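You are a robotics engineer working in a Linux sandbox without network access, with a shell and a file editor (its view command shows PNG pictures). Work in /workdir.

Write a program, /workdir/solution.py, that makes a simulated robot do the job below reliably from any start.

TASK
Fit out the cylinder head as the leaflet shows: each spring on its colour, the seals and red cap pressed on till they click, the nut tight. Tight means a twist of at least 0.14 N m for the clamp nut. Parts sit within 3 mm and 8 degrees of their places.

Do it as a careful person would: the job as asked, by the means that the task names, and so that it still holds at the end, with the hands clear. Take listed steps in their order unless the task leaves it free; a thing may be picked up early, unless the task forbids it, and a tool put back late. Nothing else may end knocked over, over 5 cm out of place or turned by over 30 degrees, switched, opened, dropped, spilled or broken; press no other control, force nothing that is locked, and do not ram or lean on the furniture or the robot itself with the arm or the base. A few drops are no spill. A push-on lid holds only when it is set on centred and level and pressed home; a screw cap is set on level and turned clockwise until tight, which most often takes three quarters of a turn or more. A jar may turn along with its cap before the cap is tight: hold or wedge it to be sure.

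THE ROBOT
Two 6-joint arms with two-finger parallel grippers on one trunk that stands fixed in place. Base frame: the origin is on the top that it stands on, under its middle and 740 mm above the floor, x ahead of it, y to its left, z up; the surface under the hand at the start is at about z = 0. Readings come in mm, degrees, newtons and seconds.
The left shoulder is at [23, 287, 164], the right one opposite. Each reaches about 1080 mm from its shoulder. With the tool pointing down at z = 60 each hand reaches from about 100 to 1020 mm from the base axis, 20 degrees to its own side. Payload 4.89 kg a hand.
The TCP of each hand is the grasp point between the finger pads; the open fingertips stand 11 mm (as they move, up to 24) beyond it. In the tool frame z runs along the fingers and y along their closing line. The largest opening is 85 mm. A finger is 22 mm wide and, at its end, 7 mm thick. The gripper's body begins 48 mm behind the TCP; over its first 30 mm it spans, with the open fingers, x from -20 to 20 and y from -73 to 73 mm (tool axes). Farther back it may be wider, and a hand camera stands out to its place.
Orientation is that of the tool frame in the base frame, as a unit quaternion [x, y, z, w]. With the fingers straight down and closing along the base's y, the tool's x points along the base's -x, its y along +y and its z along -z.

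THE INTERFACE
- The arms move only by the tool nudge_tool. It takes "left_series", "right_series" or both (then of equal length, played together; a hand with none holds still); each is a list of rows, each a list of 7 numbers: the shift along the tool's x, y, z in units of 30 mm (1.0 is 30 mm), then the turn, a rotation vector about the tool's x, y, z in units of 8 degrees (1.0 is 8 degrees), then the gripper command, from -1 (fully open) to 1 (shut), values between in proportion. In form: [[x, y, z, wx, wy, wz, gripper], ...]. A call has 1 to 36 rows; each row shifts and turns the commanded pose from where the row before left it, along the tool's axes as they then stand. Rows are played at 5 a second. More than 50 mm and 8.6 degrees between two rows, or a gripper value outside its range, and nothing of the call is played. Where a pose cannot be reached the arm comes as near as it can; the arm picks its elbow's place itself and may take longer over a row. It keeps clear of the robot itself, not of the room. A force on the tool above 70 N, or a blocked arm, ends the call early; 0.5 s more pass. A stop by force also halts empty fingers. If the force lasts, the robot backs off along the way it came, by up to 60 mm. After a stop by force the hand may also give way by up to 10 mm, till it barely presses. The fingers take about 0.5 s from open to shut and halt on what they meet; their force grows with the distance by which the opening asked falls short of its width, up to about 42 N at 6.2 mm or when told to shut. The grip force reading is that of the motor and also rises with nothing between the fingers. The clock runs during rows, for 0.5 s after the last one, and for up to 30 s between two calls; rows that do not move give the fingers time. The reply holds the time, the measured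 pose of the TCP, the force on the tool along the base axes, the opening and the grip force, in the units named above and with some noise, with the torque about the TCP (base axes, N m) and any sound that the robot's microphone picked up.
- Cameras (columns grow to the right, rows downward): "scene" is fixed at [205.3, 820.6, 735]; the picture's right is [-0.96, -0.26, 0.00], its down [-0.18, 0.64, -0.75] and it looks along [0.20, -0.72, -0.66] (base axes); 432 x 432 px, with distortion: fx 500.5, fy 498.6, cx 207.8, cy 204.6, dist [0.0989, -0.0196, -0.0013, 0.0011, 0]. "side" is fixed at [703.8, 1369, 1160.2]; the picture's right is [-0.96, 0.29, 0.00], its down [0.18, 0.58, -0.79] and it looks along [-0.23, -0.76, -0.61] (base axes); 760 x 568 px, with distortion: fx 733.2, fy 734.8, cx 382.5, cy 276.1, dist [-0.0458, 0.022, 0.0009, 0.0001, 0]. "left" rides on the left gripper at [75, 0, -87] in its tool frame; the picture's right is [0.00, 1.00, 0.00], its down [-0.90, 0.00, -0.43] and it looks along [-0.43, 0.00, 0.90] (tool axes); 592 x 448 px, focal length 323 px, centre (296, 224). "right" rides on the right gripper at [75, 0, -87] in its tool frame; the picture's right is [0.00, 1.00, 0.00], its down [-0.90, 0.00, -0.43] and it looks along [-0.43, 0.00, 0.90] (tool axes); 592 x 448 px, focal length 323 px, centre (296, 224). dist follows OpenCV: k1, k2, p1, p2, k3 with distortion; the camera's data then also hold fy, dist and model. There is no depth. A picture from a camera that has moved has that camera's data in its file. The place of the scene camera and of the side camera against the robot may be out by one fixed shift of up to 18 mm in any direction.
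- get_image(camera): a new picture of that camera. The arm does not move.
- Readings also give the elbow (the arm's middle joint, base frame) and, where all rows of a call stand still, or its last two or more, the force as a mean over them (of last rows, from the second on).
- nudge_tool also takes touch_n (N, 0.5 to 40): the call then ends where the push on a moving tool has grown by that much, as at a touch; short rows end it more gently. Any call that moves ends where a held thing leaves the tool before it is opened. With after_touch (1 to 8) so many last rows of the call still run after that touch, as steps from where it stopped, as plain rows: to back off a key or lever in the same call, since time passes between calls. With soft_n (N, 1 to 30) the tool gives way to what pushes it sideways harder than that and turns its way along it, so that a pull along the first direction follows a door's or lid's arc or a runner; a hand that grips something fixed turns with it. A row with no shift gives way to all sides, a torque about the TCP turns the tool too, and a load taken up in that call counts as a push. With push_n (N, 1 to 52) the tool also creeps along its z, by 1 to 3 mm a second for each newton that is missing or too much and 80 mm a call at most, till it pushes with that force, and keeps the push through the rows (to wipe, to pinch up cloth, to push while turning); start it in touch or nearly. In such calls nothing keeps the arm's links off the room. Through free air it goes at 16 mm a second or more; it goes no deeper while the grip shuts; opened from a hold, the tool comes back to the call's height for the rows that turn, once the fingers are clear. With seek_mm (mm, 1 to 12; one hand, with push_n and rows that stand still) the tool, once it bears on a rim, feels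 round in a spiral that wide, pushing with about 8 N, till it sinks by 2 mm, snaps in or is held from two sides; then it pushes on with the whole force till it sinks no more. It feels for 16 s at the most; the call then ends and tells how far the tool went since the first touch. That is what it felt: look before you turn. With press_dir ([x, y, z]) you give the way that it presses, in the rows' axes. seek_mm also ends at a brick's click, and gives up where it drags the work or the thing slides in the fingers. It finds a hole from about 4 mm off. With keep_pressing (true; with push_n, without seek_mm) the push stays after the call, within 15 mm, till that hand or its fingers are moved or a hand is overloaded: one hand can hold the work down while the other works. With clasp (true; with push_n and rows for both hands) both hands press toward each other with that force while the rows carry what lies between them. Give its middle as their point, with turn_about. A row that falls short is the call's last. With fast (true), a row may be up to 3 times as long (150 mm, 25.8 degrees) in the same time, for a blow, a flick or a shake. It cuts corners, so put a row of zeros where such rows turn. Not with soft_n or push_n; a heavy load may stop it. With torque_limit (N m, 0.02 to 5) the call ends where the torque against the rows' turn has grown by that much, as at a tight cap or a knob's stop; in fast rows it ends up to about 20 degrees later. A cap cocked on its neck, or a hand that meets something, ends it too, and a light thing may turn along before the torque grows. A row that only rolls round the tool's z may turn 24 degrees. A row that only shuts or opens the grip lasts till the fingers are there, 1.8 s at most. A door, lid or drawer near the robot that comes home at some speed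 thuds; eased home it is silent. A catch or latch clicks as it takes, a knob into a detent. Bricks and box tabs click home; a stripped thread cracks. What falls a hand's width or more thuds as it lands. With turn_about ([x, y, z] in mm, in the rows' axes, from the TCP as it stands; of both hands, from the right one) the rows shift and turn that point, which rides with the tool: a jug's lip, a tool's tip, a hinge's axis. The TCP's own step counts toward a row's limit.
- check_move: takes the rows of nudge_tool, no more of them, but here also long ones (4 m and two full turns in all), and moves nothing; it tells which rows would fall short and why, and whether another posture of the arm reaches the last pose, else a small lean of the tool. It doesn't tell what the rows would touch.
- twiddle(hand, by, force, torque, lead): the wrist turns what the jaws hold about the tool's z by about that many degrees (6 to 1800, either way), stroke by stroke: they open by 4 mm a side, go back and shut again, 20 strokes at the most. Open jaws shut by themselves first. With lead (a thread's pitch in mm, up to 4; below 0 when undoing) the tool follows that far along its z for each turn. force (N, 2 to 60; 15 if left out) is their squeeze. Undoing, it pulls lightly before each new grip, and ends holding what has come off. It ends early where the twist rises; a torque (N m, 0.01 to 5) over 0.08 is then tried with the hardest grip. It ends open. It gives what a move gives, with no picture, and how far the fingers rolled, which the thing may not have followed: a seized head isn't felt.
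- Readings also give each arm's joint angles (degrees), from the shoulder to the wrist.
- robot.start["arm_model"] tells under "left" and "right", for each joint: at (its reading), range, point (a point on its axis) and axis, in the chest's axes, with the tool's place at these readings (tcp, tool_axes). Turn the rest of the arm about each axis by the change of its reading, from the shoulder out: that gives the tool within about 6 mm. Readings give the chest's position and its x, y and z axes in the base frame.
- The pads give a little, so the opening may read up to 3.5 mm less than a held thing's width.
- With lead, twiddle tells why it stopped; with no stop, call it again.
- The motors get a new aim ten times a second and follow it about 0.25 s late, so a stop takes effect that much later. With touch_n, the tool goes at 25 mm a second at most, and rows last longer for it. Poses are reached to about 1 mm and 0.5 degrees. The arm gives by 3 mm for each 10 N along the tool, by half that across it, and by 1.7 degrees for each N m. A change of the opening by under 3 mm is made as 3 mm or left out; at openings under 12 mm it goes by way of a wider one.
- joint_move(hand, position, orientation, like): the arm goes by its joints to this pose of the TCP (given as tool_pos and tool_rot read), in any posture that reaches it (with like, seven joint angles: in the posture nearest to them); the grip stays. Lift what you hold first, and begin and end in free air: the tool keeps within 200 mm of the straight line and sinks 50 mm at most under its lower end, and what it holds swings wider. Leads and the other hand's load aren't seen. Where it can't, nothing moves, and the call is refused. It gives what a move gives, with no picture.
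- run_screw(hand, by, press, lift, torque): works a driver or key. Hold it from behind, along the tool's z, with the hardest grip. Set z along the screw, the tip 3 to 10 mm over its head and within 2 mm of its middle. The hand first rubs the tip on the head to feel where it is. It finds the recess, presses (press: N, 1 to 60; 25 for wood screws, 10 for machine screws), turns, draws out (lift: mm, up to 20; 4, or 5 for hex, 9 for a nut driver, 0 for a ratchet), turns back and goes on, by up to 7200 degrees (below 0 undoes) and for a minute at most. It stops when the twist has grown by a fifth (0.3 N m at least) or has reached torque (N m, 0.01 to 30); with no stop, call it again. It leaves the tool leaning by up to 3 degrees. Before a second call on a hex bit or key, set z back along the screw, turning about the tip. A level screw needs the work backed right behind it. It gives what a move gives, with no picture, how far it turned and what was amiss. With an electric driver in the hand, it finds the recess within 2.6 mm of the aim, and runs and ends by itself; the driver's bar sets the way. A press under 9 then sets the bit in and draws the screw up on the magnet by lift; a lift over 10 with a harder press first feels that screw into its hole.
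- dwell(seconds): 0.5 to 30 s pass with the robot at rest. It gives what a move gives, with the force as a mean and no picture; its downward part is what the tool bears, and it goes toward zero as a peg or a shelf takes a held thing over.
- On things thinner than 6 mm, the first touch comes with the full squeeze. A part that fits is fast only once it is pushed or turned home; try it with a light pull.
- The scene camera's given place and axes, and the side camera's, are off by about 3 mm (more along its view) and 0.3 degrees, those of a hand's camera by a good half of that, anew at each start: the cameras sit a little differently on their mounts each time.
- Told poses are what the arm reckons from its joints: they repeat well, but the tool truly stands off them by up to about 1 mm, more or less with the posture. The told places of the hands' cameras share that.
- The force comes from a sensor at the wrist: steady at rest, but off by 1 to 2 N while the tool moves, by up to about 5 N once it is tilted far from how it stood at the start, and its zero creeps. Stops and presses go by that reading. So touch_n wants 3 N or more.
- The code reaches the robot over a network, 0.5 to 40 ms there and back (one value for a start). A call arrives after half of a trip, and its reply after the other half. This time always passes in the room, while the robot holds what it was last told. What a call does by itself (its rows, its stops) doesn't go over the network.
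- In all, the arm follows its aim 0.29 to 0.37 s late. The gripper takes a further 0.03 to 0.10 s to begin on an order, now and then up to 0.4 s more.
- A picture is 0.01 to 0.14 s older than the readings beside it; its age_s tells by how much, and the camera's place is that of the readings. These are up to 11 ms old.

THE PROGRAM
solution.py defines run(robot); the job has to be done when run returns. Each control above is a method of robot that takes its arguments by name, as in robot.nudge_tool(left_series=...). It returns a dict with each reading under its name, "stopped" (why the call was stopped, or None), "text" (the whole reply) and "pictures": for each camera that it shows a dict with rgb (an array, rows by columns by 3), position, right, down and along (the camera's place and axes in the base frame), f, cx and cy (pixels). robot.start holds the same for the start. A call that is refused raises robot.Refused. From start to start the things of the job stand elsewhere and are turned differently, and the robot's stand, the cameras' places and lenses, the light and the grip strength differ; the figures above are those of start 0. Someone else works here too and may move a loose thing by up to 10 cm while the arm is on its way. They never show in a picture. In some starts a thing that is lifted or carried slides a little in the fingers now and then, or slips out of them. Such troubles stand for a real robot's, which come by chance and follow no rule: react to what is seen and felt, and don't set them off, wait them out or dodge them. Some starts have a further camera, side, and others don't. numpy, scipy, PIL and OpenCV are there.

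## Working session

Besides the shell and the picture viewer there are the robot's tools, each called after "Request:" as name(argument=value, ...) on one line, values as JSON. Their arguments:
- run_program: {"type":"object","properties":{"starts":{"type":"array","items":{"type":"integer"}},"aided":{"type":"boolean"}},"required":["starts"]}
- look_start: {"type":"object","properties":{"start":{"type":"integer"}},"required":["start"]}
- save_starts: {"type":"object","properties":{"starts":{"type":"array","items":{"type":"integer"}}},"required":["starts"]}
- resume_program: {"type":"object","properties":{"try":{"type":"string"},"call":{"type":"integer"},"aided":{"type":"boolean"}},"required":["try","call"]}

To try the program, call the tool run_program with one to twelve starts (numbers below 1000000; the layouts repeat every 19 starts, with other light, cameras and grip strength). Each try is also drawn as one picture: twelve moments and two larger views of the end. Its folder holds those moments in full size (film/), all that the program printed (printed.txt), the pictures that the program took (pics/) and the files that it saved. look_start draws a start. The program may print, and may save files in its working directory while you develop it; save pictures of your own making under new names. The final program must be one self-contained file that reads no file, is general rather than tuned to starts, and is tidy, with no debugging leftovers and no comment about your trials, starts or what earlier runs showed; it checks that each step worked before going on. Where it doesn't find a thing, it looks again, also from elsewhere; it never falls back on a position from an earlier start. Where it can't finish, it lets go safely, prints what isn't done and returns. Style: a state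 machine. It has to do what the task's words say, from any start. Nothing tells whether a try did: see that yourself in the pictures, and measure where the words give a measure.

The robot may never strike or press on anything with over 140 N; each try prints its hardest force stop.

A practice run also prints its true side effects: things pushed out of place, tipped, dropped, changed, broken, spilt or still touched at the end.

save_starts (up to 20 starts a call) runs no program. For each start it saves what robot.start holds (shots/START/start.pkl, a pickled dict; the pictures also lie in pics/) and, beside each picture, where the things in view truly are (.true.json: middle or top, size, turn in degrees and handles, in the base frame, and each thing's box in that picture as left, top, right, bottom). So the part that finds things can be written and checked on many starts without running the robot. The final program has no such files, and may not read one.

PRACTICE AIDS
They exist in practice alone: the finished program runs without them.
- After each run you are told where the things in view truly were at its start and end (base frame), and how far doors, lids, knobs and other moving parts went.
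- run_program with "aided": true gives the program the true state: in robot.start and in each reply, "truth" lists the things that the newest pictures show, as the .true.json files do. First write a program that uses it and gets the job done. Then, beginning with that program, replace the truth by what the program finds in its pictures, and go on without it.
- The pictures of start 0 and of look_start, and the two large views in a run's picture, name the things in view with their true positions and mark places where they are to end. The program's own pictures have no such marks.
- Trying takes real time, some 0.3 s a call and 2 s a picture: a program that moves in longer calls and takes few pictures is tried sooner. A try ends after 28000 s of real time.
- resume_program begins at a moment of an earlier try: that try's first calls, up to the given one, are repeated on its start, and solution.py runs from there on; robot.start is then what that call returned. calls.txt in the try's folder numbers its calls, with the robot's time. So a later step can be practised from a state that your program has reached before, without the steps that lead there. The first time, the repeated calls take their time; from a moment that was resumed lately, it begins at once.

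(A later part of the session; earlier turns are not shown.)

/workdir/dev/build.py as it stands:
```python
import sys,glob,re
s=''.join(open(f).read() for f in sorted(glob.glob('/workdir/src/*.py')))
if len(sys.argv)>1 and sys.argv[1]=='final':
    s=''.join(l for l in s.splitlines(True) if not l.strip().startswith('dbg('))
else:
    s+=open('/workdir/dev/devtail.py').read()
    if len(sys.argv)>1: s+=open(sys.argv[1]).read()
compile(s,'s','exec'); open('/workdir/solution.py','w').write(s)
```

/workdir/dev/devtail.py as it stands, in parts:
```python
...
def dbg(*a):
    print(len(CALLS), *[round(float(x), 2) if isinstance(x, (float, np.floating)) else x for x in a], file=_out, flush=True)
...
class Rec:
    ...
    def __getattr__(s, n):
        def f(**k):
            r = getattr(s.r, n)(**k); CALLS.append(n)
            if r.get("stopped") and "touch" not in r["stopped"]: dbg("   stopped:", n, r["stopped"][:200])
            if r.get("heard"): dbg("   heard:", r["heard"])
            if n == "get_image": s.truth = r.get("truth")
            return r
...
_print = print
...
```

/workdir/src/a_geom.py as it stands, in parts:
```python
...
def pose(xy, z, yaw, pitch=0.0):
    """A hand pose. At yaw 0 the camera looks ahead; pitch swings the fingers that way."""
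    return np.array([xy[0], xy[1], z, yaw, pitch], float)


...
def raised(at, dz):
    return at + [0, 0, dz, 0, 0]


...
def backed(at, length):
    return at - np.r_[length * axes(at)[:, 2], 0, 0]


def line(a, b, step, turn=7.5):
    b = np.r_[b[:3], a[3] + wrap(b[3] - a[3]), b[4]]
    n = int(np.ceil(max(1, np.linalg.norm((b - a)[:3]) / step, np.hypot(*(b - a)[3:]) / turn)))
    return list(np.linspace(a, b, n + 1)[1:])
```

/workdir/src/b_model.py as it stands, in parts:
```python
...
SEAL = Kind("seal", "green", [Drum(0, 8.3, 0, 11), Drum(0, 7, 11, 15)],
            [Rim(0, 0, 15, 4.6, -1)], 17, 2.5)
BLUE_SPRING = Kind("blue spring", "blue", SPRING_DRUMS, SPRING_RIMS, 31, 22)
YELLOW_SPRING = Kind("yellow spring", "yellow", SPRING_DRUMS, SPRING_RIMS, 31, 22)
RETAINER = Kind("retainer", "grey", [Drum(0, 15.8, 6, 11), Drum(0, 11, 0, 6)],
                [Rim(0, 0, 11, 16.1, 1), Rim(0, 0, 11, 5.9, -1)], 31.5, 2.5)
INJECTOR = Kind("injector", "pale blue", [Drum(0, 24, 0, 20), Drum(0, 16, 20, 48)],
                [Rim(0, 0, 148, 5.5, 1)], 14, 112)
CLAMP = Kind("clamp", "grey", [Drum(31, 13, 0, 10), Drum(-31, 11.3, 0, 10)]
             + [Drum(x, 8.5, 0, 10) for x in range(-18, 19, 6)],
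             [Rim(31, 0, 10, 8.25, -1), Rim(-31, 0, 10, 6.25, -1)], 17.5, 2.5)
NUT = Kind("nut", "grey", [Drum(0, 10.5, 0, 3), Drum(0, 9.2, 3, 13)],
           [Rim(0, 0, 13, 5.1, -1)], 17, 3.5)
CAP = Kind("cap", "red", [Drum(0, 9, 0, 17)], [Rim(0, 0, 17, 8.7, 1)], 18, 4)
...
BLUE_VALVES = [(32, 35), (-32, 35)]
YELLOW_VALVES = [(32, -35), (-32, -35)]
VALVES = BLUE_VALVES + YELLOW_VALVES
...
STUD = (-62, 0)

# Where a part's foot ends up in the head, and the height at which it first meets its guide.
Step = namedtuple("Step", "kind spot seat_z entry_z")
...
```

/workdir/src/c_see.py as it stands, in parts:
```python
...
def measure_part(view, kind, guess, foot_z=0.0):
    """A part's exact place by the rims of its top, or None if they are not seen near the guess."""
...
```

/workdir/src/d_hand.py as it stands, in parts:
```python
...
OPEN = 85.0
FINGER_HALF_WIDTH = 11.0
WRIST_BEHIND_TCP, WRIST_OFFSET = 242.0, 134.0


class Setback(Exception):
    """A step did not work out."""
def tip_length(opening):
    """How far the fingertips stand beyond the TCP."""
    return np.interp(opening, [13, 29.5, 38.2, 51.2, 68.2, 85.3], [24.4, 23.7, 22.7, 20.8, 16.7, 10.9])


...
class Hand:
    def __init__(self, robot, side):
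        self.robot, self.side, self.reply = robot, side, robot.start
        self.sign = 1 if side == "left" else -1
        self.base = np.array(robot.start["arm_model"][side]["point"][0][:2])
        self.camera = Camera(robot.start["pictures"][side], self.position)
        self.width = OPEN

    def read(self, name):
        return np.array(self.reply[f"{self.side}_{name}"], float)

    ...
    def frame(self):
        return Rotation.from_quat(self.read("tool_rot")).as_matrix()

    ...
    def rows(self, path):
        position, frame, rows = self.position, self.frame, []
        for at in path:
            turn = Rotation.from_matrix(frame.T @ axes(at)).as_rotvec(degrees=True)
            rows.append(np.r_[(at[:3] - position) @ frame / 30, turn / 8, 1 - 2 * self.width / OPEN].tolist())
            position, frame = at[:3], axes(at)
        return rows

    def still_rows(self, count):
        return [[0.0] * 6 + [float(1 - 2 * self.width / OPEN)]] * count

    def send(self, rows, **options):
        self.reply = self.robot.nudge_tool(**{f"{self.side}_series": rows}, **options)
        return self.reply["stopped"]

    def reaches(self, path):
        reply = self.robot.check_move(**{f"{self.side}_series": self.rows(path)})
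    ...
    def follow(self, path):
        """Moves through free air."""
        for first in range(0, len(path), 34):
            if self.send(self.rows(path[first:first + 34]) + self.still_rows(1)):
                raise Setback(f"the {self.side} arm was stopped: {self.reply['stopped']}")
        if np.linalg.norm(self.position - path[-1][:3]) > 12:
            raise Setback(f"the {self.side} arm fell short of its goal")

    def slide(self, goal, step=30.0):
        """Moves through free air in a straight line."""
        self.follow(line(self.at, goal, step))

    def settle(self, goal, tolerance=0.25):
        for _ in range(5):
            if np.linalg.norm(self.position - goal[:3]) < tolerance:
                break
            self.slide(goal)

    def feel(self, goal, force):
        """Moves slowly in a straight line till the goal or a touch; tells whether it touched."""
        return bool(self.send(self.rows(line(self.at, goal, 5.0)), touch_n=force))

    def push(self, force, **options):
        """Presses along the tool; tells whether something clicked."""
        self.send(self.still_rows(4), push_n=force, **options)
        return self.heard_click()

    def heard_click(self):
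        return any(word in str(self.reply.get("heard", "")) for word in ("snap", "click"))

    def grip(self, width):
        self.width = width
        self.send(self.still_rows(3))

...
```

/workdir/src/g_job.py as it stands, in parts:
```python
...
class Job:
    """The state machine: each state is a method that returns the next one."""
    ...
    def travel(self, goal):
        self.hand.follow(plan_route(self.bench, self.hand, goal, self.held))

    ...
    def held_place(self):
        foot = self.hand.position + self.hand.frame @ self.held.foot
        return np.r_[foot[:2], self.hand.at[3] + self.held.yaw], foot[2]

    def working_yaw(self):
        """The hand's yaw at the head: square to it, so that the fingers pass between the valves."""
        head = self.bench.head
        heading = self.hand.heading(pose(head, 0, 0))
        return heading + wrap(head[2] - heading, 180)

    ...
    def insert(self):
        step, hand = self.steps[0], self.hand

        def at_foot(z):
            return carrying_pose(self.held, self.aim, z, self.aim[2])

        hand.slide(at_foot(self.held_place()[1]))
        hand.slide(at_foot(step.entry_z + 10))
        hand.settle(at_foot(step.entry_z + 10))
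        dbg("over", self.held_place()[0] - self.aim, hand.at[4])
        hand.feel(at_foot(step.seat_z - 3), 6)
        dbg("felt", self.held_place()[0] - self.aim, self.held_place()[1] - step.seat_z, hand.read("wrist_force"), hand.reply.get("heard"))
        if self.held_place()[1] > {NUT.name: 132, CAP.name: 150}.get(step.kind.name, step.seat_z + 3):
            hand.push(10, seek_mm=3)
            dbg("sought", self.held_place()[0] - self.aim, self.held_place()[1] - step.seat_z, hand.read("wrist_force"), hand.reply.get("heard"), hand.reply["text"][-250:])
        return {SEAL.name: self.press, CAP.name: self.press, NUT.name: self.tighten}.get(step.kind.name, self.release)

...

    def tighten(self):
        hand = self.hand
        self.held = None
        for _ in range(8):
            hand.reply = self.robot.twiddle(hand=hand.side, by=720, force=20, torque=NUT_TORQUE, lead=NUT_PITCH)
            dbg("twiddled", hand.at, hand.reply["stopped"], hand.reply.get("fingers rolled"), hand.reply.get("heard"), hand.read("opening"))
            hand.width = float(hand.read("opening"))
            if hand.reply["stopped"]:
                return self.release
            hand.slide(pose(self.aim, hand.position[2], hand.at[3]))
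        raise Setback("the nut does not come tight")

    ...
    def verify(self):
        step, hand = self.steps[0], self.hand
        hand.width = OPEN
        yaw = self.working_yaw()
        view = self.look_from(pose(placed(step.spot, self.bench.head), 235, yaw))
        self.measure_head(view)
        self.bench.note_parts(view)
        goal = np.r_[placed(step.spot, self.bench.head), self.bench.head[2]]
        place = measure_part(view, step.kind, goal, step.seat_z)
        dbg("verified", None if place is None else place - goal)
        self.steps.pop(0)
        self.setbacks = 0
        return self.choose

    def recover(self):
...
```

View /workdir/runs/015_start0/film.png

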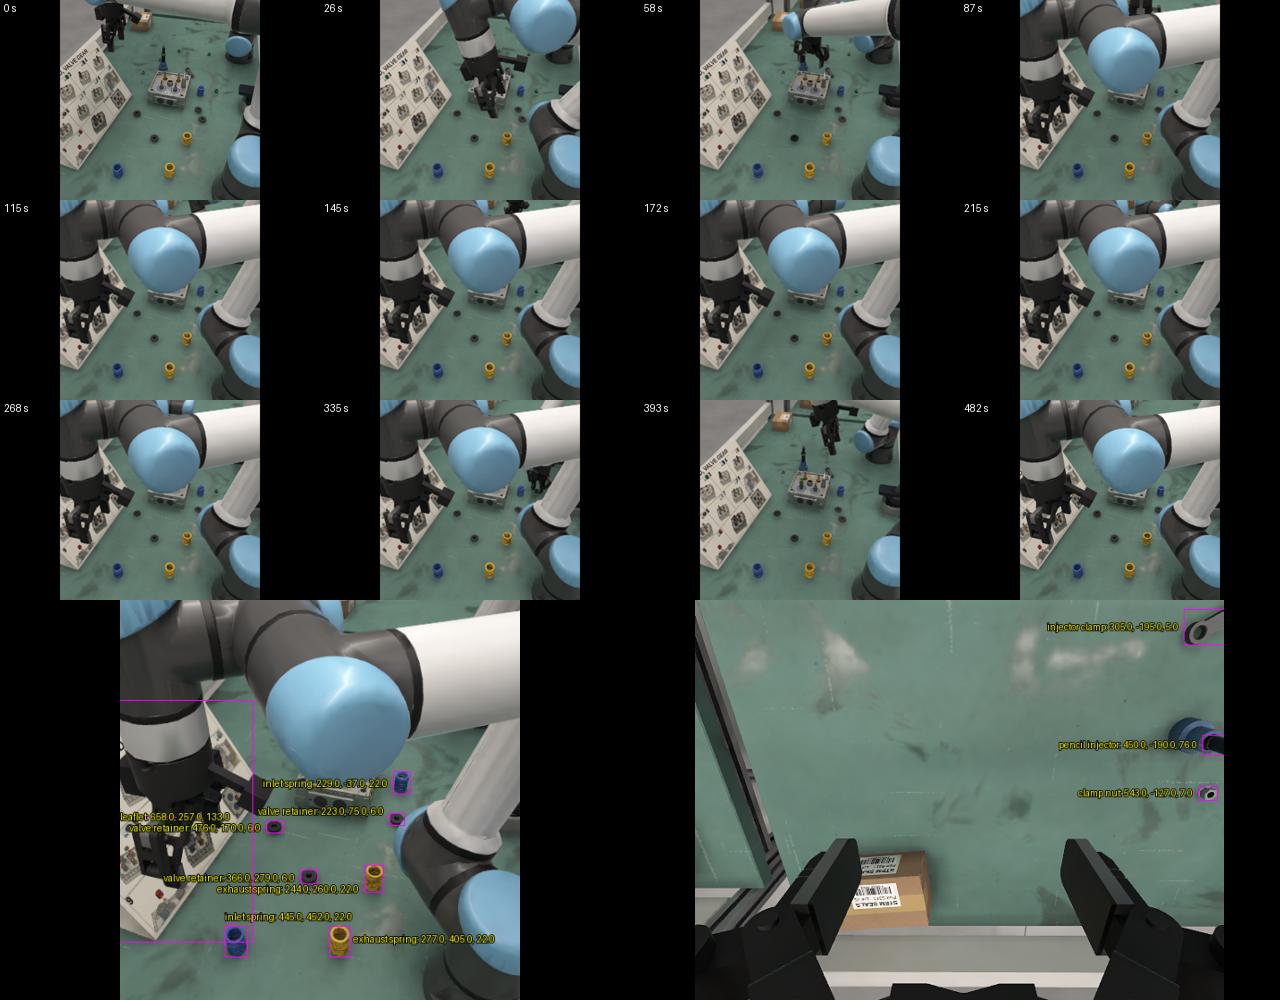

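```bash
cd /workdir && python - <<'EOF'
import re
p='src/d_hand.py'; s=open(p).read()
s=s.replace('''WRIST_BEHIND_TCP, WRIST_OFFSET = 242.0, 134.0
''','''WRIST_BEHIND_TCP, WRIST_OFFSET = 242.0, 134.0
GIVE_PER_NEWTON = 0.3
''')
s=s.replace('''        self.width = OPEN

    def read''','''        self.width = OPEN
        self.clicked = False

    def read''')
s=s.replace('''        return self.reply["stopped"]

    def reaches''','''        self.clicked |= any(word in str(self.reply.get("heard")) for word in ("snap", "click"))
        return self.reply["stopped"]

    def reaches''')
s=s.replace('''        if np.linalg.norm(self.position - path[-1][:3]) > 12:
            raise Setback(f"the {self.side} arm fell short of its goal")
''','''        if 1.5 < np.linalg.norm(self.position - path[-1][:3]) < 25:
            self.send(self.rows(line(self.at, path[-1], 30)) + self.still_rows(1))
        if np.linalg.norm(self.position - path[-1][:3]) > 5:
            raise Setback(f"the {self.side} arm fell short of its goal")
''')
s=s[:s.index('    def push(')]+'''    def push(self, force, **options):
        """Presses along the tool, then eases off till it barely touches."""
        self.send(self.still_rows(4), push_n=force, **options)
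        bearing_force = -self.read("wrist_force") @ self.frame[:, 2]
        dbg("   pushed", bearing_force, self.position)
        self.send(self.rows([backed(self.at, GIVE_PER_NEWTON * bearing_force)]) + self.still_rows(1))

'''+s[s.index('    def grip('):]
open(p,'w').write(s)

p='src/b_model.py'; s=open(p).read()
s=s[:s.index("# Where a part's foot")]+'''# seat_z: where a part's foot ends up. entry_z: where it first meets its guide.
# straddle: the opening at which the fingertips bear on its top.
Step = namedtuple("Step", "kind spot seat_z entry_z straddle")
INJECTOR_SEAT_Z = 6
STEPS = ([Step(SEAL, valve, 69, 106, 10) for valve in VALVES]
         + [Step(BLUE_SPRING, valve, 60, 106, 21) for valve in BLUE_VALVES]
         + [Step(YELLOW_SPRING, valve, 60, 106, 21) for valve in YELLOW_VALVES]
         + [Step(RETAINER, valve, 98, 106, 16) for valve in VALVES]
         + [Step(INJECTOR, (0, 0), INJECTOR_SEAT_Z, 77, 0), Step(CLAMP, (-31, 0), 110, 154, 0),
            Step(NUT, STUD, 120, 136, None), Step(CAP, (0, 0), 142, 154, 0)])
'''
open(p,'w').write(s)

p='src/g_job.py'; s=open(p).read()
a=s.index('        hand.feel(at_foot(step.seat_z - 3), 6)'); b=s.index('    def tighten(')
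s=s[:a]+'''        hand.clicked = False
        hand.feel(at_foot(step.seat_z - 3), 6)
        dbg("felt", self.held_place()[0] - self.aim, self.held_place()[1] - step.seat_z, hand.read("wrist_force"), hand.reply.get("heard"))
        if self.held_place()[1] > {NUT.name: 132, CAP.name: 150}.get(step.kind.name, step.seat_z + 3):
            hand.push(10, seek_mm=3)
            dbg("sought", self.held_place()[0] - self.aim, self.held_place()[1] - step.seat_z, hand.read("wrist_force"))
        return self.tighten if step.kind is NUT else self.release

    def press(self):
        step, hand = self.steps[0], self.hand
        top = step.seat_z + step.kind.rims[0].z
        home = pose(self.aim, top + tip_length(step.straddle), self.working_yaw())
        self.travel(raised(home, 35))
        hand.grip(step.straddle)
        hand.settle(raised(home, 30))
        hand.slide(raised(home, 12))
        hand.settle(raised(home, 12))
        touched = hand.feel(raised(home, -3), 6)
        dbg("top", touched, hand.position - home[:3], hand.read("opening"))
        if step.kind in (SEAL, CAP):
            hand.push(50)
            dbg("top pressed", hand.clicked, hand.position - home[:3], hand.read("wrist_force"))
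        hand.slide(raised(home, 35))
        self.steps.pop(0)
        self.setbacks = 0
        return self.choose

'''+s[b:]
s=s.replace('''        dbg("verified", None if place is None else place - goal)
        self.steps.pop(0)
''','''        dbg("verified", None if place is None else place - goal)
        if step.kind is not NUT:
            return self.press
        self.steps.pop(0)
''')
s=s.replace('''hand.reply.get("heard"), hand.read("opening"))
            hand.width = float''','''hand.reply.get("heard"), hand.read("opening"), hand.reply["text"][-300:].split("\\n")[-1])
            hand.width = float''')
open(p,'w').write(s)
p='dev/devtail.py'; s=open(p).read()
s=s.replace('''"touch" not in r["stopped"]''','''"as much as was asked" not in r["stopped"]''')
open(p,'w').write(s)
EOF
python dev/build.py
```

```text
(no output)
```

Request:
run_program(starts=[0], aided=true)

```text
start 0: the program ran to its end; ended at 516 s after 381 calls; force stops 1, the hardest at 71 N; side effects: none; picture: runs/016_start0/film.png
truly, at the start (base frame, mm): inlet spring middle [229.0, -37.0, 22.0], turned -68.0 degrees; valve retainer middle [476.0, 170.0, 6.0], turned -164.0 degrees; inlet spring middle [445.0, 452.0, 22.0], turned -93.0 degrees; valve retainer middle [199.0, 127.0, 6.0], turned 91.0 degrees; exhaust spring middle [244.0, 260.0, 22.0], turned 145.0 degrees; valve retainer middle [223.0, 75.0, 6.0], turned 156.0 degrees; exhaust spring middle [277.0, 405.0, 22.0], turned -110.0 degrees; valve retainer middle [366.0, 279.0, 6.0], turned 25.0 degrees; pencil injector middle [450.0, -190.0, 76.0], turned -90.0 degrees; injector clamp middle [305.0, -195.0, 5.0], turned -149.0 degrees; stem seal middle [488.0, -276.0, 8.0], turned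 -37.0 degrees; stem seal middle [157.0, -75.0, 8.0], turned 38.0 degrees; stem seal middle [226.0, -400.0, 8.0], turned 121.0 degrees; stem seal middle [404.0, -392.0, 8.0], turned -156.0 degrees; clamp nut middle [543.0, -127.0, 7.0], turned 173.0 degrees; injector cap middle [467.0, -120.0, 9.0], turned 103.0 degrees
truly, at the end (base frame, mm): inlet spring middle [229.0, -37.0, 22.0], turned -68.0 degrees; valve retainer middle [476.0, 170.0, 6.0], turned -164.0 degrees; inlet spring middle [445.0, 452.0, 22.0], turned -93.0 degrees; valve retainer middle [199.0, 127.0, 6.0], turned 91.0 degrees; exhaust spring middle [244.0, 260.0, 22.0], turned 145.0 degrees; valve retainer middle [223.0, 75.0, 6.0], turned 156.0 degrees; exhaust spring middle [277.0, 405.0, 22.0], turned -110.0 degrees; valve retainer middle [366.0, 279.0, 6.0], turned 25.0 degrees; pencil injector middle [450.0, -190.0, 76.0], turned -90.0 degrees; injector clamp middle [305.0, -195.0, 5.0], turned -149.0 degrees; stem seal middle [402.0, 35.0, 77.0], turned -19.0 degrees; stem seal middle [338.0, 35.0, 91.0], turned -29.0 degrees; stem seal middle [337.0, 37.0, 105.0], turned 141.0 degrees; stem seal middle [338.0, 35.0, 77.0], turned -136.0 degrees; clamp nut middle [543.0, -127.0, 7.0], turned 173.0 degrees; injector cap middle [467.0, -120.0, 9.0], turned 103.0 degrees
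Setback: the right arm was stopped: stopped in row 3 (right hand): the held thing left the tool; the commanded pose is now the measured one
Setback: the right arm was stopped: stopped in row 2 (right hand): the held thing left the tool; the commanded pose is now the measured one
Setback: the right arm fell short of its goal
Setback: no seal is to be seen
Setback: no seal is to be seen
```

```bash
cd /workdir && cut -c1-220 runs/016_start0/dbg.txt | grep -v " plan " | head -120
```

```text
0 state survey seal
38 calibrated left [370.17  -0.04  -0.06] 0.95 [  -0.85  -30.63 -105.89    0.12   -0.01   -0.15]
56 calibrated right [369.63   0.13  -0.11] 0.93 [  -1.3   -27.9  -110.98    0.12    0.17   -0.15]
56 parts 15
56 state choose seal
56 state inspect seal
60 state pick seal
70 gripped [ 0.39  0.31 -0.43] 17.2 41.6 [ 0.1 -0.1  0. ]
71 in hand [ 0.35 -0.17] 0.0 0.97 17.2
73 state carry seal
75 head [369.51   0.27  -0.12] 0.88
75 in hand [ 0.37 -0.03] 0.0 0.83 17.2
75 state insert seal
82 over [0.5  0.15 0.34] 0.23
83 felt [ 0.1  -0.15  0.34] 17.2 [ 0.5 -0.1 -0.4] None
84    stopped: nudge_tool stopped in row 4 (right hand): it sank and bears again, or is held from two sides; the commanded pose is now the measured one
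84    pushed 0.99 [402.3  35.4  96.6]
85 sought [ 0.24  0.1  -0.34] 1.4 [-0.4 -0.3  0.3]
85 state release seal
88 state verify seal
90 head [369.64  -0.02  -0.1 ] 0.97
90 verified [-1.95  2.87  0.  ]
90 state press seal
104 top True [0.42 0.2  1.1 ] 9.9
105    heard: snap
105    pushed 46.04 [401.8  36.1 107.7]
106 top pressed True [ 0.22  0.2  -0.4 ] [-3.2 -3.3 15.2]
108 state choose seal
108 state inspect seal
113 state pick seal
122 gripped [ 0.83  0.65 -0.53] 16.9 41.7 [0. 0. 0.]
123 in hand [ 0.85 -0.01] 0.0 0.92 16.9
125 state carry seal
127 head [369.59   0.04  -0.11] 0.68
127 in hand [ 0.63 -0.27] 0.0 0.78 16.9
127 state insert seal
134 over [ 0.57 -0.15 -0.13] 0.12
135 felt [ 0.22  0.21 -0.01] 25.4 [-0.6 -0.3 -0.8] None
136    stopped: nudge_tool stopped in row 4 (right hand): it sank and bears again, or is held from two sides; the commanded pose is now the measured one
136    pushed 0.9 [338.3  35.3  96.3]
137 sought [ 0.01  0.21 -0.13] 1.11 [-0.3  0.   0.7]
137 state release seal
140 state verify seal
142 head [369.56   0.03  -0.13] 0.85
142 verified [-0.72  2.87  0.  ]
142 state press seal
156 top True [-0.55  0.1   1.2 ] 9.9
157    heard: snap
157    pushed 46.62 [337.4  35.7 107.7]
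158 top pressed True [-0.15  0.2  -0.2 ] [-2.7 -2.7 12.7]
159    stopped: nudge_tool stopped in row 3 (right hand): the held thing left the tool; the commanded pose is now the measured one
159 PRINT Setback: the right arm was stopped: stopped in row 3 (right hand): the held thing left the tool; the commanded pose is now the measured one
159 state recover seal
163 state choose seal
163 state inspect seal
167 state pick seal
176 gripped [-0.79 -0.57 -0.03] 17.2 41.9 [ 0.2  0.  -0.5]
177 in hand [ 0.22 -0.11] 0.0 0.94 17.2
179 state carry seal
181 head [369.69  -0.17  -0.13] 0.67
181 in hand [ 0.07 -0.27] 0.0 0.92 17.2
181 state insert seal
188 over [-0.31 -0.4  -0.09] 0.23
189 felt [-0.17  0.2  -0.09] 14.7 [ 0.5 -0.4  0.4] None
190    stopped: nudge_tool stopped in row 4 (right hand): it sank and bears again, or is held from two sides; the commanded pose is now the measured one
190    pushed 0.5 [336.8  35.4 110.4]
191 sought [-0.08  0.29 -0.09] 14.7 [ 0.5 -1.   0.1]
191 state release seal
194 state verify seal
196 head [369.4    0.16  -0.16] 0.83
196 verified [4.68 0.04 0.  ]
196 state press seal
210 top True [ 0.13  0.1  14.1 ] 8.8
211    pushed 49.23 [338.3  35.5 122. ]
212 top pressed False [ 0.63  0.3  14.  ] [-2.3 -3.2 13.6]
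213    stopped: nudge_tool stopped in row 2 (right hand): the held thing left the tool; the commanded pose is now the measured one
213 PRINT Setback: the right arm was stopped: stopped in row 2 (right hand): the held thing left the tool; the commanded pose is now the measured one
213 state recover seal
217 state choose seal
217 state inspect seal
226 state pick seal
235 gripped [ 0.25 -0.01  0.59] 16.9 41.9 [ 0.3 -0.5 -0.8]
236 in hand [-0.29 -0.19] 0.0 0.86 16.9
238 state put_down seal
242 put down [ 349.93 -409.9     1.89] -0.12
244 state choose seal
244 state inspect seal
248 state pick seal
259 gripped [ 0.21 -0.02 -0.13] 17.2 41.7 [ 0.3  0.2 -0.1]
260 in hand [ 0.52 -0.13] 0.0 0.86 17.2
262 state carry seal
264 head [369.57  -0.17  -0.1 ] 0.65
264 in hand [0.59 0.68] 0.0 0.58 17.2
264 state insert seal
271 over [0.44 0.57 0.28] 0.0
272 felt [ 0.23 -0.15  0.28] 28.51 [0.2 0.4 1. ] None
273    stopped: nudge_tool stopped in row 4 (right hand): it sank and bears again, or is held from two sides; the commanded pose is now the measured one
273    pushed -0.23 [338.5  35.6 124.2]
274 sought [ 0.29  0.26 -0.3 ] 28.8 [-0.7 -1.3  0. ]
274 state release seal
277 state verify seal
279 head [369.46   0.01  -0.12] 0.84
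279 verified [-1.39 -3.76  0.  ]
279 state press seal
288    stopped: nudge_tool stopped in row 2 (right hand): the force on the tool passed its limit at 71 N (the readings are from after the stop); the commanded pose is now the measured one
288 PRINT Setback: the right arm fell short of its goal
288 state recover seal
292 state choose seal
292 state search seal
339 PRINT Setback: no seal is to be seen
339 state recover seal
343 state choose seal
343 state search seal
381 PRINT Setback: no seal is to be seen
```

```bash
cd /workdir && python - <<'EOF'
p='src/d_hand.py'; s=open(p).read()
s=s[:s.index('    def push(')]+'''    def push(self, force, **options):
        """Presses along the tool, then eases off till it barely touches."""
        self.send(self.still_rows(4), push_n=force, **options)
        dbg("   pushed", self.read("wrist_force"), self.position)
        for _ in range(4):
            load = -self.read("wrist_force") @ self.frame[:, 2]
            if load > 4:
                self.send(self.rows([backed(self.at, GIVE_PER_NEWTON * load)]) + self.still_rows(1))

'''+s[s.index('    def grip('):]
s=s.replace("GIVE_PER_NEWTON = 0.3","GIVE_PER_NEWTON = 0.4")
open(p,'w').write(s)
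p='src/b_model.py'; s=open(p).read()
s=s.replace("69, 106, 10)","69, 106, 11)")
open(p,'w').write(s)
p='src/g_job.py'; s=open(p).read()
a=s.index('    def press('); b=s.index('    def tighten(')
s=s[:a]+'''    def press(self):
        step, hand = self.steps[0], self.hand
        top = step.seat_z + step.kind.rims[0].z
        home = pose(self.aim, top + tip_length(step.straddle), self.working_yaw())
        above = raised(home, max(step.entry_z - top, 0) + 8)
        self.travel(raised(above, 20))
        hand.grip(step.straddle)
        hand.slide(above)
        hand.settle(above)
        touched = hand.feel(raised(home, -3), 6)
        dbg("top", touched, hand.position - home[:3], hand.read("opening"))
        if step.kind in (SEAL, CAP):
            hand.push(50)
            dbg("top pressed", hand.clicked, hand.position - home[:3], hand.read("wrist_force"))
            hand.grip(step.straddle + 4)
        hand.slide(raised(above, 20))
        self.steps.pop(0)
        self.setbacks = 0
        return self.choose

'''+s[b:]
s=s.replace('''        place = measure_part(view, step.kind, goal, step.seat_z)
        dbg("verified", None if place is None else place - goal)
''','')
open(p,'w').write(s)
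EOF
python dev/build.py
```

```text
(no output)
```

Request:
run_program(starts=[0,1], aided=true)

```text
start 0: the program ran to its end; ended at 514 s after 377 calls; force stops 0; side effects: none; picture: runs/017_start0/film.png
truly, at the start (base frame, mm): inlet spring middle [229.0, -37.0, 22.0], turned -68.0 degrees; valve retainer middle [476.0, 170.0, 6.0], turned -164.0 degrees; inlet spring middle [445.0, 452.0, 22.0], turned -93.0 degrees; valve retainer middle [199.0, 127.0, 6.0], turned 91.0 degrees; exhaust spring middle [244.0, 260.0, 22.0], turned 145.0 degrees; valve retainer middle [223.0, 75.0, 6.0], turned 156.0 degrees; exhaust spring middle [277.0, 405.0, 22.0], turned -110.0 degrees; valve retainer middle [366.0, 279.0, 6.0], turned 25.0 degrees; pencil injector middle [450.0, -190.0, 76.0], turned -90.0 degrees; injector clamp middle [305.0, -195.0, 5.0], turned -149.0 degrees; stem seal middle [488.0, -276.0, 8.0], turned -37.0 degrees; stem seal middle [157.0, -75.0, 8.0], turned 38.0 degrees; stem seal middle [226.0, -400.0, 8.0], turned 121.0 degrees; stem seal middle [404.0, -392.0, 8.0], turned -156.0 degrees; clamp nut middle [543.0, -127.0, 7.0], turned 173.0 degrees; injector cap middle [467.0, -120.0, 9.0], turned 103.0 degrees
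truly, at the end (base frame, mm): inlet spring middle [229.0, -37.0, 22.0], turned -68.0 degrees; valve retainer middle [476.0, 170.0, 6.0], turned -164.0 degrees; inlet spring middle [445.0, 452.0, 22.0], turned -93.0 degrees; valve retainer middle [199.0, 127.0, 6.0], turned 91.0 degrees; exhaust spring middle [244.0, 260.0, 22.0], turned 145.0 degrees; valve retainer middle [223.0, 75.0, 6.0], turned 156.0 degrees; exhaust spring middle [277.0, 405.0, 22.0], turned -110.0 degrees; valve retainer middle [366.0, 279.0, 6.0], turned 25.0 degrees; pencil injector middle [450.0, -190.0, 76.0], turned -90.0 degrees; injector clamp middle [305.0, -195.0, 5.0], turned -149.0 degrees; stem seal middle [337.0, 35.0, 77.0], turned -25.0 degrees; stem seal middle [402.0, -35.0, 77.0], turned -23.0 degrees; stem seal middle [401.0, 35.0, 77.0], turned 179.0 degrees; stem seal middle [401.0, 35.0, 91.0], turned -144.0 degrees; clamp nut middle [543.0, -127.0, 7.0], turned 173.0 degrees; injector cap middle [467.0, -120.0, 9.0], turned 103.0 degrees
Setback: the right arm was stopped: stopped in row 3 (right hand): the held thing left the tool; the commanded pose is now the measured one
Setback: the fingers did not close on the seal
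Setback: no seal is to be seen
Setback: no seal is to be seen
Not done: seal
Not done: blue spring
Not done: blue spring
Not done: yellow spring
Not done: yellow spring
Not done: retainer
Not done: retainer
Not done: retainer
Not done: retainer
Not done: injector
Not done: clamp
Not done: nut
Not done: cap

start 1: the program ran to its end; ended at 536 s after 379 calls; force stops 1, the hardest at 70 N; side effects: none; picture: runs/017_start1/film.png
truly, at the start (base frame, mm): inlet spring middle [68.0, -87.0, 22.0], turned -49.0 degrees; valve retainer middle [186.0, -25.0, 6.0], turned 9.0 degrees; inlet spring middle [284.0, 328.0, 22.0], turned -132.0 degrees; valve retainer middle [316.0, 461.0, 6.0], turned -84.0 degrees; exhaust spring middle [243.0, 107.0, 22.0], turned -65.0 degrees; valve retainer middle [451.0, 320.0, 6.0], turned -35.0 degrees; exhaust spring middle [101.0, 177.0, 22.0], turned -11.0 degrees; valve retainer middle [292.0, 177.0, 6.0], turned -38.0 degrees; pencil injector middle [400.0, -240.0, 76.0], turned -90.0 degrees; injector clamp middle [528.0, -160.0, 5.0], turned -82.0 degrees; stem seal middle [463.0, -411.0, 8.0], turned 151.0 degrees; stem seal middle [409.0, -473.0, 8.0], turned 40.0 degrees; stem seal middle [290.0, -167.0, 8.0], turned -177.0 degrees; stem seal middle [293.0, -278.0, 8.0], turned 146.0 degrees; clamp nut middle [245.0, -434.0, 7.0], turned 45.0 degrees; injector cap middle [248.0, -391.0, 9.0], turned -176.0 degrees
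truly, at the end (base frame, mm): inlet spring middle [352.0, -15.0, 82.0], turned -109.0 degrees; valve retainer middle [186.0, -25.0, 6.0], turned 9.0 degrees; inlet spring middle [278.0, 246.0, 16.0], turned -58.0 degrees; valve retainer middle [316.0, 461.0, 6.0], turned -84.0 degrees; exhaust spring middle [243.0, 107.0, 22.0], turned -65.0 degrees; valve retainer middle [451.0, 320.0, 6.0], turned -35.0 degrees; exhaust spring middle [101.0, 177.0, 22.0], turned -11.0 degrees; valve retainer middle [292.0, 177.0, 6.0], turned -38.0 degrees; pencil injector middle [400.0, -240.0, 76.0], turned -90.0 degrees; injector clamp middle [528.0, -160.0, 5.0], turned -82.0 degrees; stem seal middle [352.0, -85.0, 77.0], turned 167.0 degrees; stem seal middle [288.0, -15.0, 77.0], turned 64.0 degrees; stem seal middle [352.0, -15.0, 77.0], turned 98.0 degrees; stem seal middle [288.0, -85.0, 77.0], turned 143.0 degrees; clamp nut middle [245.0, -434.0, 7.0], turned 45.0 degrees; injector cap middle [248.0, -391.0, 9.0], turned -176.0 degrees
Setback: the left arm was stopped: stopped in row 6 (left hand): the held thing left the tool; the commanded pose is now the measured one
Setback: the blue spring is not where it was
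Setback: the blue spring is not where it was
Setback: the blue spring is not where it was
Setback: the blue spring is not where it was
Setback: the blue spring is not where it was
Setback: the blue spring is not where it was
Setback: the blue spring is not where it was
Setback: the blue spring is not where it was
Not done: blue spring
Not done: yellow spring
Not done: yellow spring
Not done: retainer
Not done: retainer
Not done: retainer
Not done: retainer
Not done: injector
Not done: clamp
Not done: nut
Not done: cap
```

```bash
cd /workdir && for s in 0 1; do echo == $s; cut -c1-200 runs/017_start$s/dbg.txt | grep -v " plan \| state \|sank\|pushed\| head \| over " | head -75; done
```

```text
== 0
39 calibrated left [370.16   0.06  -0.12] 0.94 [  -0.5   -31.11 -105.91    0.06   -0.09   -0.12]
56 calibrated right [369.64   0.15  -0.07] 0.92 [  -1.47  -28.35 -110.97    0.03    0.23   -0.18]
56 parts 15
79 gripped [-0.32 -0.57 -0.51] 16.4 42.4 [-0.2 -0.5 -0.6]
80 in hand [-0.07  0.03] 0.0 0.67 16.4
86 put down [ 350.12 -469.63   -9.65] 0.13
102 gripped [0.3  0.45 0.07] 16.9 41.8 [-0.1  0.4  0. ]
103 in hand [0.26 0.03] 0.0 0.67 16.9
107 in hand [0.29 0.1 ] 0.0 0.81 16.9
115 felt [ 0.01 -0.18  0.07] 1.3 [0.1 0.2 0. ] None
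125 top True [0.69 0.02 0.7 ] 11.2
126    heard: snap
127 top pressed True [ 1.19 -0.18 -6.5 ] [1.7 0.3 3.1]
129    stopped: nudge_tool stopped in row 3 (right hand): the held thing left the tool; the commanded pose is now the measured one
129 PRINT Setback: the right arm was stopped: stopped in row 3 (right hand): the held thing left the tool; the commanded pose is now the measured one
150 gripped [ 0.13  0.3  -0.23] 16.4 41.9 [-0.1 -0.1 -0.4]
151 in hand [ 0.64 -0.09] 0.0 0.92 16.4
155 in hand [ 0.82 -0.27] 0.0 0.89 16.4
163 felt [-0.32 -0.2   0.34] 14.4 [-0.3 -0.2  0.8] None
164 sought [-0.59 -0.1  -0.35] 14.51 [-0.1  0.3  0.6]
178 top True [-0.2  -0.05 13.6 ] 10.9
180 top pressed False [0.4  0.25 7.7 ] [2.  0.7 2.9]
201 gripped [-0.6   0.12 -0.53] 17.2 41.7 [ 0.4 -0.1 -0.4]
202 in hand [ 0.75 -0.2 ] 0.0 0.89 17.2
206 in hand [-0.14 -0.28] 0.0 0.67 17.2
214 felt [0.   0.17 0.01] 25.7 [-0.5  0.5  0.6] None
215    heard: snap
215 sought [-0.45  0.07  0.13] 0.1 [0.5 0.4 0.6]
229 top True [-0.21 -0.13  0.  ] 11.2
231    stopped: nudge_tool stopped in row 2 (right hand): the held thing left the tool; the commanded pose is now the measured one
231 top pressed True [-0.11 -0.03 -0.3 ] [0.6 0.  0.5]
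244 gripped [ 0.02  0.27 -0.03] 0.0 33.7 [ 0.2  0.2 -0.1]
244 PRINT Setback: the fingers did not close on the seal
256 gripped [ 0.1   0.02 -0.23] 17.2 41.6 [ 0.4  0.3 -0.6]
257 in hand [-0.23 -0.21] 0.0 0.97 17.2
261 in hand [-0.15 -0.17] 0.0 0.92 17.2
269 felt [ 0.09 -0.24  0.32] 26.2 [-0.2  0.1 -0.5] None
270 sought [ 0.23 -0.05  0.32] 1.7 [-0.1  0.1  1.1]
284 top True [ 0.07 -0.2   1.  ] 10.9
285    heard: snap
286    stopped: nudge_tool stopped in row 2 (right hand): the held thing left the tool; the commanded pose is now the measured one
286 top pressed True [ 0.17 -0.6   0.1 ] [0.2 0.1 0.4]
331 PRINT Setback: no seal is to be seen
375 PRINT Setback: no seal is to be seen
377 PRINT Not done: seal
377 PRINT Not done: blue spring
377 PRINT Not done: blue spring
377 PRINT Not done: yellow spring
377 PRINT Not done: yellow spring
377 PRINT Not done: retainer
377 PRINT Not done: retainer
377 PRINT Not done: retainer
377 PRINT Not done: retainer
377 PRINT Not done: injector
377 PRINT Not done: clamp
377 PRINT Not done: nut
377 PRINT Not done: cap
== 1
40 calibrated left [320.08 -49.89   0.01] 0.91 [   0.53  -29.55 -113.66   -0.02    0.04   -0.04]
56 calibrated right [319.81 -50.2    0.07] 0.89 [  -0.55  -32.19 -111.59   -0.04    0.03    0.07]
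56 parts 15
74 gripped [ 0.32 -0.32 -1.03] 16.7 41.2 [-0.1 -0.6 -0.2]
75 in hand [0.24 0.15] 0.0 0.81 16.7
79 in hand [0.29 0.08] 0.0 0.89 16.7
87 felt [ 0.54  0.52 -0.41] 25.8 [ 0.1 -0.5 -0.4] None
88 sought [ 0.29  0.08 -0.41] 1.2 [ 0.5 -0.2  1.9]
102 top True [ 1.02 -0.13  0.9 ] 10.3
103    heard: snap
104    stopped: nudge_tool stopped in row 2 (right hand): the held thing left the tool; the commanded pose is now the measured one
104 top pressed True [ 1.02  0.17 -0.1 ] [ 0.5 -0.9  1.1]
125 gripped [-0.02  0.07 -0.73] 16.7 40.9 [ 0.  -0.8  0.7]
126 in hand [ 1.18 -0.02] 0.0 1.0 16.7
130 in hand [0.15 0.03] 0.0 0.64 16.7
138 felt [-0.21 -0.28  0.04] 26.6 [-0.7  0.5  0.8] None
139 sought [-0.8   0.27  0.04] 1.5 [ 0.  -0.3  1.6]
153 top True [0.35 0.07 1.  ] 10.6
154    heard: snap
155    stopped: nudge_tool stopped in row 2 (right hand): the held thing left the tool; the commanded pose is now the measured one
155 top pressed True [ 0.25  0.47 -0.2 ] [-0.1 -0.2  0.2]
173 gripped [ 0.23 -0.29 -0.03] 17.1 40.5 [-0.1  0.   0.1]
174 in hand [0.81 0.02] 0.0 0.83 17.1
179 in hand [0.73 0.09] 0.0 0.78 17.1
187 felt [0.13 0.39 0.01] 26.3 [-0.7 -1.2  1. ] None
188    heard: snap
188 sought [-0.66  0.04  0.01] 0.4 [0.1 0.4 1.2]
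202 top True [-0.16 -0.42 -0.4 ] 11.0
204    stopped: nudge_tool stopped in row 2 (right hand): the held thing left the tool; the commanded pose is now the measured one
204 top pressed True [ 0.24 -0.02 -0.3 ] [-0.1  0.2  0.2]
215 gripped [ 0.11  0.04 -0.03] 16.7 40.8 [0.4 0.  1. ]
216 in hand [0.83 0.22] 0.0 0.97 16.7
220 in hand [0.88 0.08] 0.0 0.83 16.7
228 felt [-0.28  0.31  0.3 ] 1.6 [ 0.3 -0.6  1.4] None
242 top True [0.29 0.26 0.2 ] 11.8
243    stopped: nudge_tool stopped in row 4 (right hand): the force on the tool passed its limit at 70 N (the readings are from after the stop); the commanded pose is now the measured one
243    heard: snap
243 top pressed True [ 0.79  0.36 -6.5 ] [-0.4 -0.4  1.7]
266 gripped [-0.1  -0.16 -0.03] 31.2 40.9 [-0.6  0.9  0.3]
267 in hand [ 0.39 -0.1 ] 0.0 0.62 31.2
270    stopped: nudge_tool stopped in row 6 (left hand): the held thing left the tool; the commanded pose is now the measured one
270    heard: thud
270 PRINT Setback: the left arm was stopped: stopped in row 6 (left hand): the held thing left the tool; the commanded pose is now the measured one
286 gripped [-0.09 -0.03  0.37] 30.8 40.9 [ 0.1 -0.6  0.9]
287 in hand [0.63 0.04] 0.0 0.76 30.8
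291 in hand [-0.14  0.13] 0.0 0.68 30.8
299 felt [ 0.25 -0.07 -0.27] 0.0 [-1.3 -1.6  5.3] None
314 top True [-0.12 -0.5   0.14] 20.9
327 PRINT Setback: the blue spring is not where it was
334 PRINT Setback: the blue spring is not where it was
341 PRINT Setback: the blue spring is not where it was
348 PRINT Setback: the blue spring is not where it was
355 PRINT Setback: the blue spring is not where it was
362 PRINT Setback: the blue spring is not where it was
369 PRINT Setback: the blue spring is not where it was
376 PRINT Setback: the blue spring is not where it was
379 PRINT Not done: blue spring
379 PRINT Not done: yellow spring
379 PRINT Not done: yellow spring
379 PRINT Not done: retainer
379 PRINT Not done: retainer
379 PRINT Not done: retainer
379 PRINT Not done: retainer
379 PRINT Not done: injector
379 PRINT Not done: clamp
379 PRINT Not done: nut
379 PRINT Not done: cap
```

```bash
cd /workdir && python - <<'EOF'
p='src/d_hand.py'; s=open(p).read()
s=s.replace('''        dbg("   pushed", self.read("wrist_force"), self.position)
''','''        dbg("   pushed", force, self.read("wrist_force"), self.position, self.read("opening"))
''')
open(p,'w').write(s)
p='src/b_model.py'; s=open(p).read()
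s=s.replace("69, 106, 11)","69, 106, 10)")
open(p,'w').write(s)
p='src/g_job.py'; s=open(p).read()
a=s.index('        if step.kind in (SEAL, CAP):\n            hand.push(50)'); b=s.index('        hand.slide(raised(above, 20))\n        self.steps.pop')
s=s[:a]+'''        if step.kind is SEAL and not hand.clicked:
            neck = raised(hand.at, -4.5)
            hand.slide(raised(hand.at, 2))
            hand.grip(24)
            hand.slide(neck)
            hand.grip(0)
            dbg("neck", hand.position - home[:3], hand.read("opening"), hand.read("wrist_force"))
        if step.kind in (SEAL, CAP):
            for force in (20, 30, 40, 50):
                if not hand.clicked:
                    hand.push(force)
            dbg("top pressed", hand.clicked, hand.position - home[:3], hand.read("wrist_force"))
        if step.kind is SEAL:
            hand.grip(24)
'''+s[b:]
open(p,'w').write(s)
EOF
cat > dev/skip.py <<'EOF'

_recover = Job.recover
def recover(self):
    r = _recover(self)
    if self.setbacks >= 3:
        dbg("SKIP", self.steps[0].kind.name)
        self.bench.parts = [p for p in self.bench.parts if p.quality > 0]
        self.steps.pop(0); self.setbacks = 0
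    return r
Job.recover = recover
def print(*a, **k):
    if "file" not in k: dbg("PRINT", *a)
    else: _print(*a, **k)
EOF
python dev/build.py dev/skip.py
```

```text
(no output)
```

Request:
run_program(starts=[0,2,3], aided=true)

```text
start 0: the program ran to its end; ended at 1290 s after 861 calls; force stops 0; side effects: none; picture: runs/018_start0/film.png
truly, at the start (base frame, mm): inlet spring middle [229.0, -37.0, 22.0], turned -68.0 degrees; valve retainer middle [476.0, 170.0, 6.0], turned -164.0 degrees; inlet spring middle [445.0, 452.0, 22.0], turned -93.0 degrees; valve retainer middle [199.0, 127.0, 6.0], turned 91.0 degrees; exhaust spring middle [244.0, 260.0, 22.0], turned 145.0 degrees; valve retainer middle [223.0, 75.0, 6.0], turned 156.0 degrees; exhaust spring middle [277.0, 405.0, 22.0], turned -110.0 degrees; valve retainer middle [366.0, 279.0, 6.0], turned 25.0 degrees; pencil injector middle [450.0, -190.0, 76.0], turned -90.0 degrees; injector clamp middle [305.0, -195.0, 5.0], turned -149.0 degrees; stem seal middle [488.0, -276.0, 8.0], turned -37.0 degrees; stem seal middle [157.0, -75.0, 8.0], turned 38.0 degrees; stem seal middle [226.0, -400.0, 8.0], turned 121.0 degrees; stem seal middle [404.0, -392.0, 8.0], turned -156.0 degrees; clamp nut middle [543.0, -127.0, 7.0], turned 173.0 degrees; injector cap middle [467.0, -120.0, 9.0], turned 103.0 degrees
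truly, at the end (base frame, mm): inlet spring middle [402.0, 34.0, 82.0], turned -101.0 degrees; valve retainer middle [337.0, 34.0, 104.0], turned 178.0 degrees; inlet spring middle [338.0, 34.0, 82.0], turned -125.0 degrees; valve retainer middle [402.0, -36.0, 104.0], turned 134.0 degrees; exhaust spring middle [338.0, -36.0, 82.0], turned 154.0 degrees; valve retainer middle [337.0, -35.0, 104.0], turned -167.0 degrees; exhaust spring middle [402.0, -36.0, 82.0], turned -175.0 degrees; valve retainer middle [402.0, 34.0, 104.0], turned 31.0 degrees; pencil injector middle [370.0, 0.0, 82.0], turned -99.0 degrees; injector clamp middle [340.0, 0.0, 115.0], turned -90.0 degrees; stem seal middle [402.0, -35.0, 77.0], turned -21.0 degrees; stem seal middle [338.0, -35.0, 77.0], turned -143.0 degrees; stem seal middle [402.0, 35.0, 77.0], turned -144.0 degrees; clamp nut middle [308.0, 0.0, 127.0], turned -159.0 degrees; injector cap middle [370.0, 0.0, 151.0], turned -24.0 degrees; leaflet middle [658.0, 257.0, 133.0], turned -96.0 degrees

start 2: the program ran to its end; ended at 1264 s after 813 calls; force stops 0; side effects: none; picture: runs/018_start2/film.png
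truly, at the start (base frame, mm): inlet spring middle [253.0, 203.0, 22.0], turned 101.0 degrees; valve retainer middle [345.0, 182.0, 6.0], turned -170.0 degrees; inlet spring middle [160.0, 8.0, 22.0], turned -176.0 degrees; valve retainer middle [281.0, 397.0, 6.0], turned -115.0 degrees; exhaust spring middle [324.0, 116.0, 22.0], turned 10.0 degrees; valve retainer middle [144.0, 76.0, 6.0], turned 137.0 degrees; exhaust spring middle [345.0, 274.0, 22.0], turned -31.0 degrees; valve retainer middle [139.0, 220.0, 6.0], turned -77.0 degrees; pencil injector middle [400.0, -240.0, 76.0], turned -90.0 degrees; injector clamp middle [440.0, -453.0, 5.0], turned -178.0 degrees; stem seal middle [253.0, -234.0, 8.0], turned 104.0 degrees; stem seal middle [290.0, -175.0, 8.0], turned -140.0 degrees; stem seal middle [567.0, -192.0, 8.0], turned 142.0 degrees; stem seal middle [275.0, -326.0, 8.0], turned -106.0 degrees; clamp nut middle [347.0, -288.0, 7.0], turned -88.0 degrees; injector cap middle [110.0, -168.0, 9.0], turned -158.0 degrees
truly, at the end (base frame, mm): inlet spring middle [288.0, -15.0, 82.0], turned 126.0 degrees; valve retainer middle [289.0, -15.0, 104.0], turned -147.0 degrees; inlet spring middle [352.0, -15.0, 82.0], turned -114.0 degrees; valve retainer middle [352.0, -85.0, 104.0], turned -176.0 degrees; exhaust spring middle [352.0, -85.0, 82.0], turned 45.0 degrees; valve retainer middle [352.0, -15.0, 104.0], turned -176.0 degrees; exhaust spring middle [444.0, 91.0, 16.0], turned 28.0 degrees; valve retainer middle [287.0, -85.0, 90.0], turned -75.0 degrees; pencil injector middle [320.0, -50.0, 82.0], turned -99.0 degrees; injector clamp middle [289.0, -50.0, 115.0], turned -90.0 degrees; stem seal middle [288.0, -15.0, 77.0], turned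 102.0 degrees; stem seal middle [352.0, -15.0, 77.0], turned 127.0 degrees; stem seal middle [288.0, -85.0, 77.0], turned 132.0 degrees; stem seal middle [352.0, -85.0, 77.0], turned -88.0 degrees; clamp nut middle [258.0, -50.0, 127.0], turned -100.0 degrees; injector cap middle [320.0, -50.0, 151.0], turned 151.0 degrees

start 3: the program ran to its end; ended at 1251 s after 827 calls; force stops 0; side effects: none; picture: runs/018_start3/film.png
truly, at the start (base frame, mm): inlet spring middle [423.0, 134.0, 22.0], turned 144.0 degrees; valve retainer middle [558.0, -94.0, 6.0], turned 141.0 degrees; inlet spring middle [178.0, 1.0, 22.0], turned 134.0 degrees; valve retainer middle [417.0, 389.0, 6.0], turned -69.0 degrees; exhaust spring middle [532.0, 284.0, 22.0], turned 168.0 degrees; valve retainer middle [236.0, 362.0, 6.0], turned -87.0 degrees; exhaust spring middle [192.0, 193.0, 22.0], turned -177.0 degrees; valve retainer middle [490.0, 187.0, 6.0], turned 22.0 degrees; pencil injector middle [450.0, -190.0, 76.0], turned -90.0 degrees; injector clamp middle [234.0, -372.0, 5.0], turned 51.0 degrees; stem seal middle [237.0, -110.0, 8.0], turned -96.0 degrees; stem seal middle [279.0, -143.0, 8.0], turned 97.0 degrees; stem seal middle [548.0, 29.0, 8.0], turned -2.0 degrees; stem seal middle [482.0, -58.0, 8.0], turned -163.0 degrees; clamp nut middle [402.0, -270.0, 7.0], turned -4.0 degrees; injector cap middle [501.0, -102.0, 9.0], turned -1.0 degrees
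truly, at the end (base frame, mm): inlet spring middle [402.0, 35.0, 82.0], turned -137.0 degrees; valve retainer middle [402.0, 35.0, 104.0], turned 124.0 degrees; inlet spring middle [338.0, 35.0, 82.0], turned -165.0 degrees; valve retainer middle [338.0, -35.0, 104.0], turned -82.0 degrees; exhaust spring middle [338.0, -35.0, 82.0], turned 166.0 degrees; valve retainer middle [338.0, 34.0, 104.0], turned -113.0 degrees; exhaust spring middle [402.0, -35.0, 82.0], turned -147.0 degrees; valve retainer middle [402.0, -35.0, 104.0], turned 41.0 degrees; pencil injector middle [370.0, 0.0, 82.0], turned -106.0 degrees; injector clamp middle [340.0, 0.0, 115.0], turned -90.0 degrees; stem seal middle [402.0, 35.0, 77.0], turned -131.0 degrees; stem seal middle [338.0, 35.0, 77.0], turned 58.0 degrees; stem seal middle [402.0, -35.0, 77.0], turned 23.0 degrees; clamp nut middle [308.0, 0.0, 127.0], turned -43.0 degrees; injector cap middle [370.0, 0.0, 152.0], turned 1.0 degrees; parts carton middle [710.0, 680.0, 35.0], turned -93.0 degrees
```

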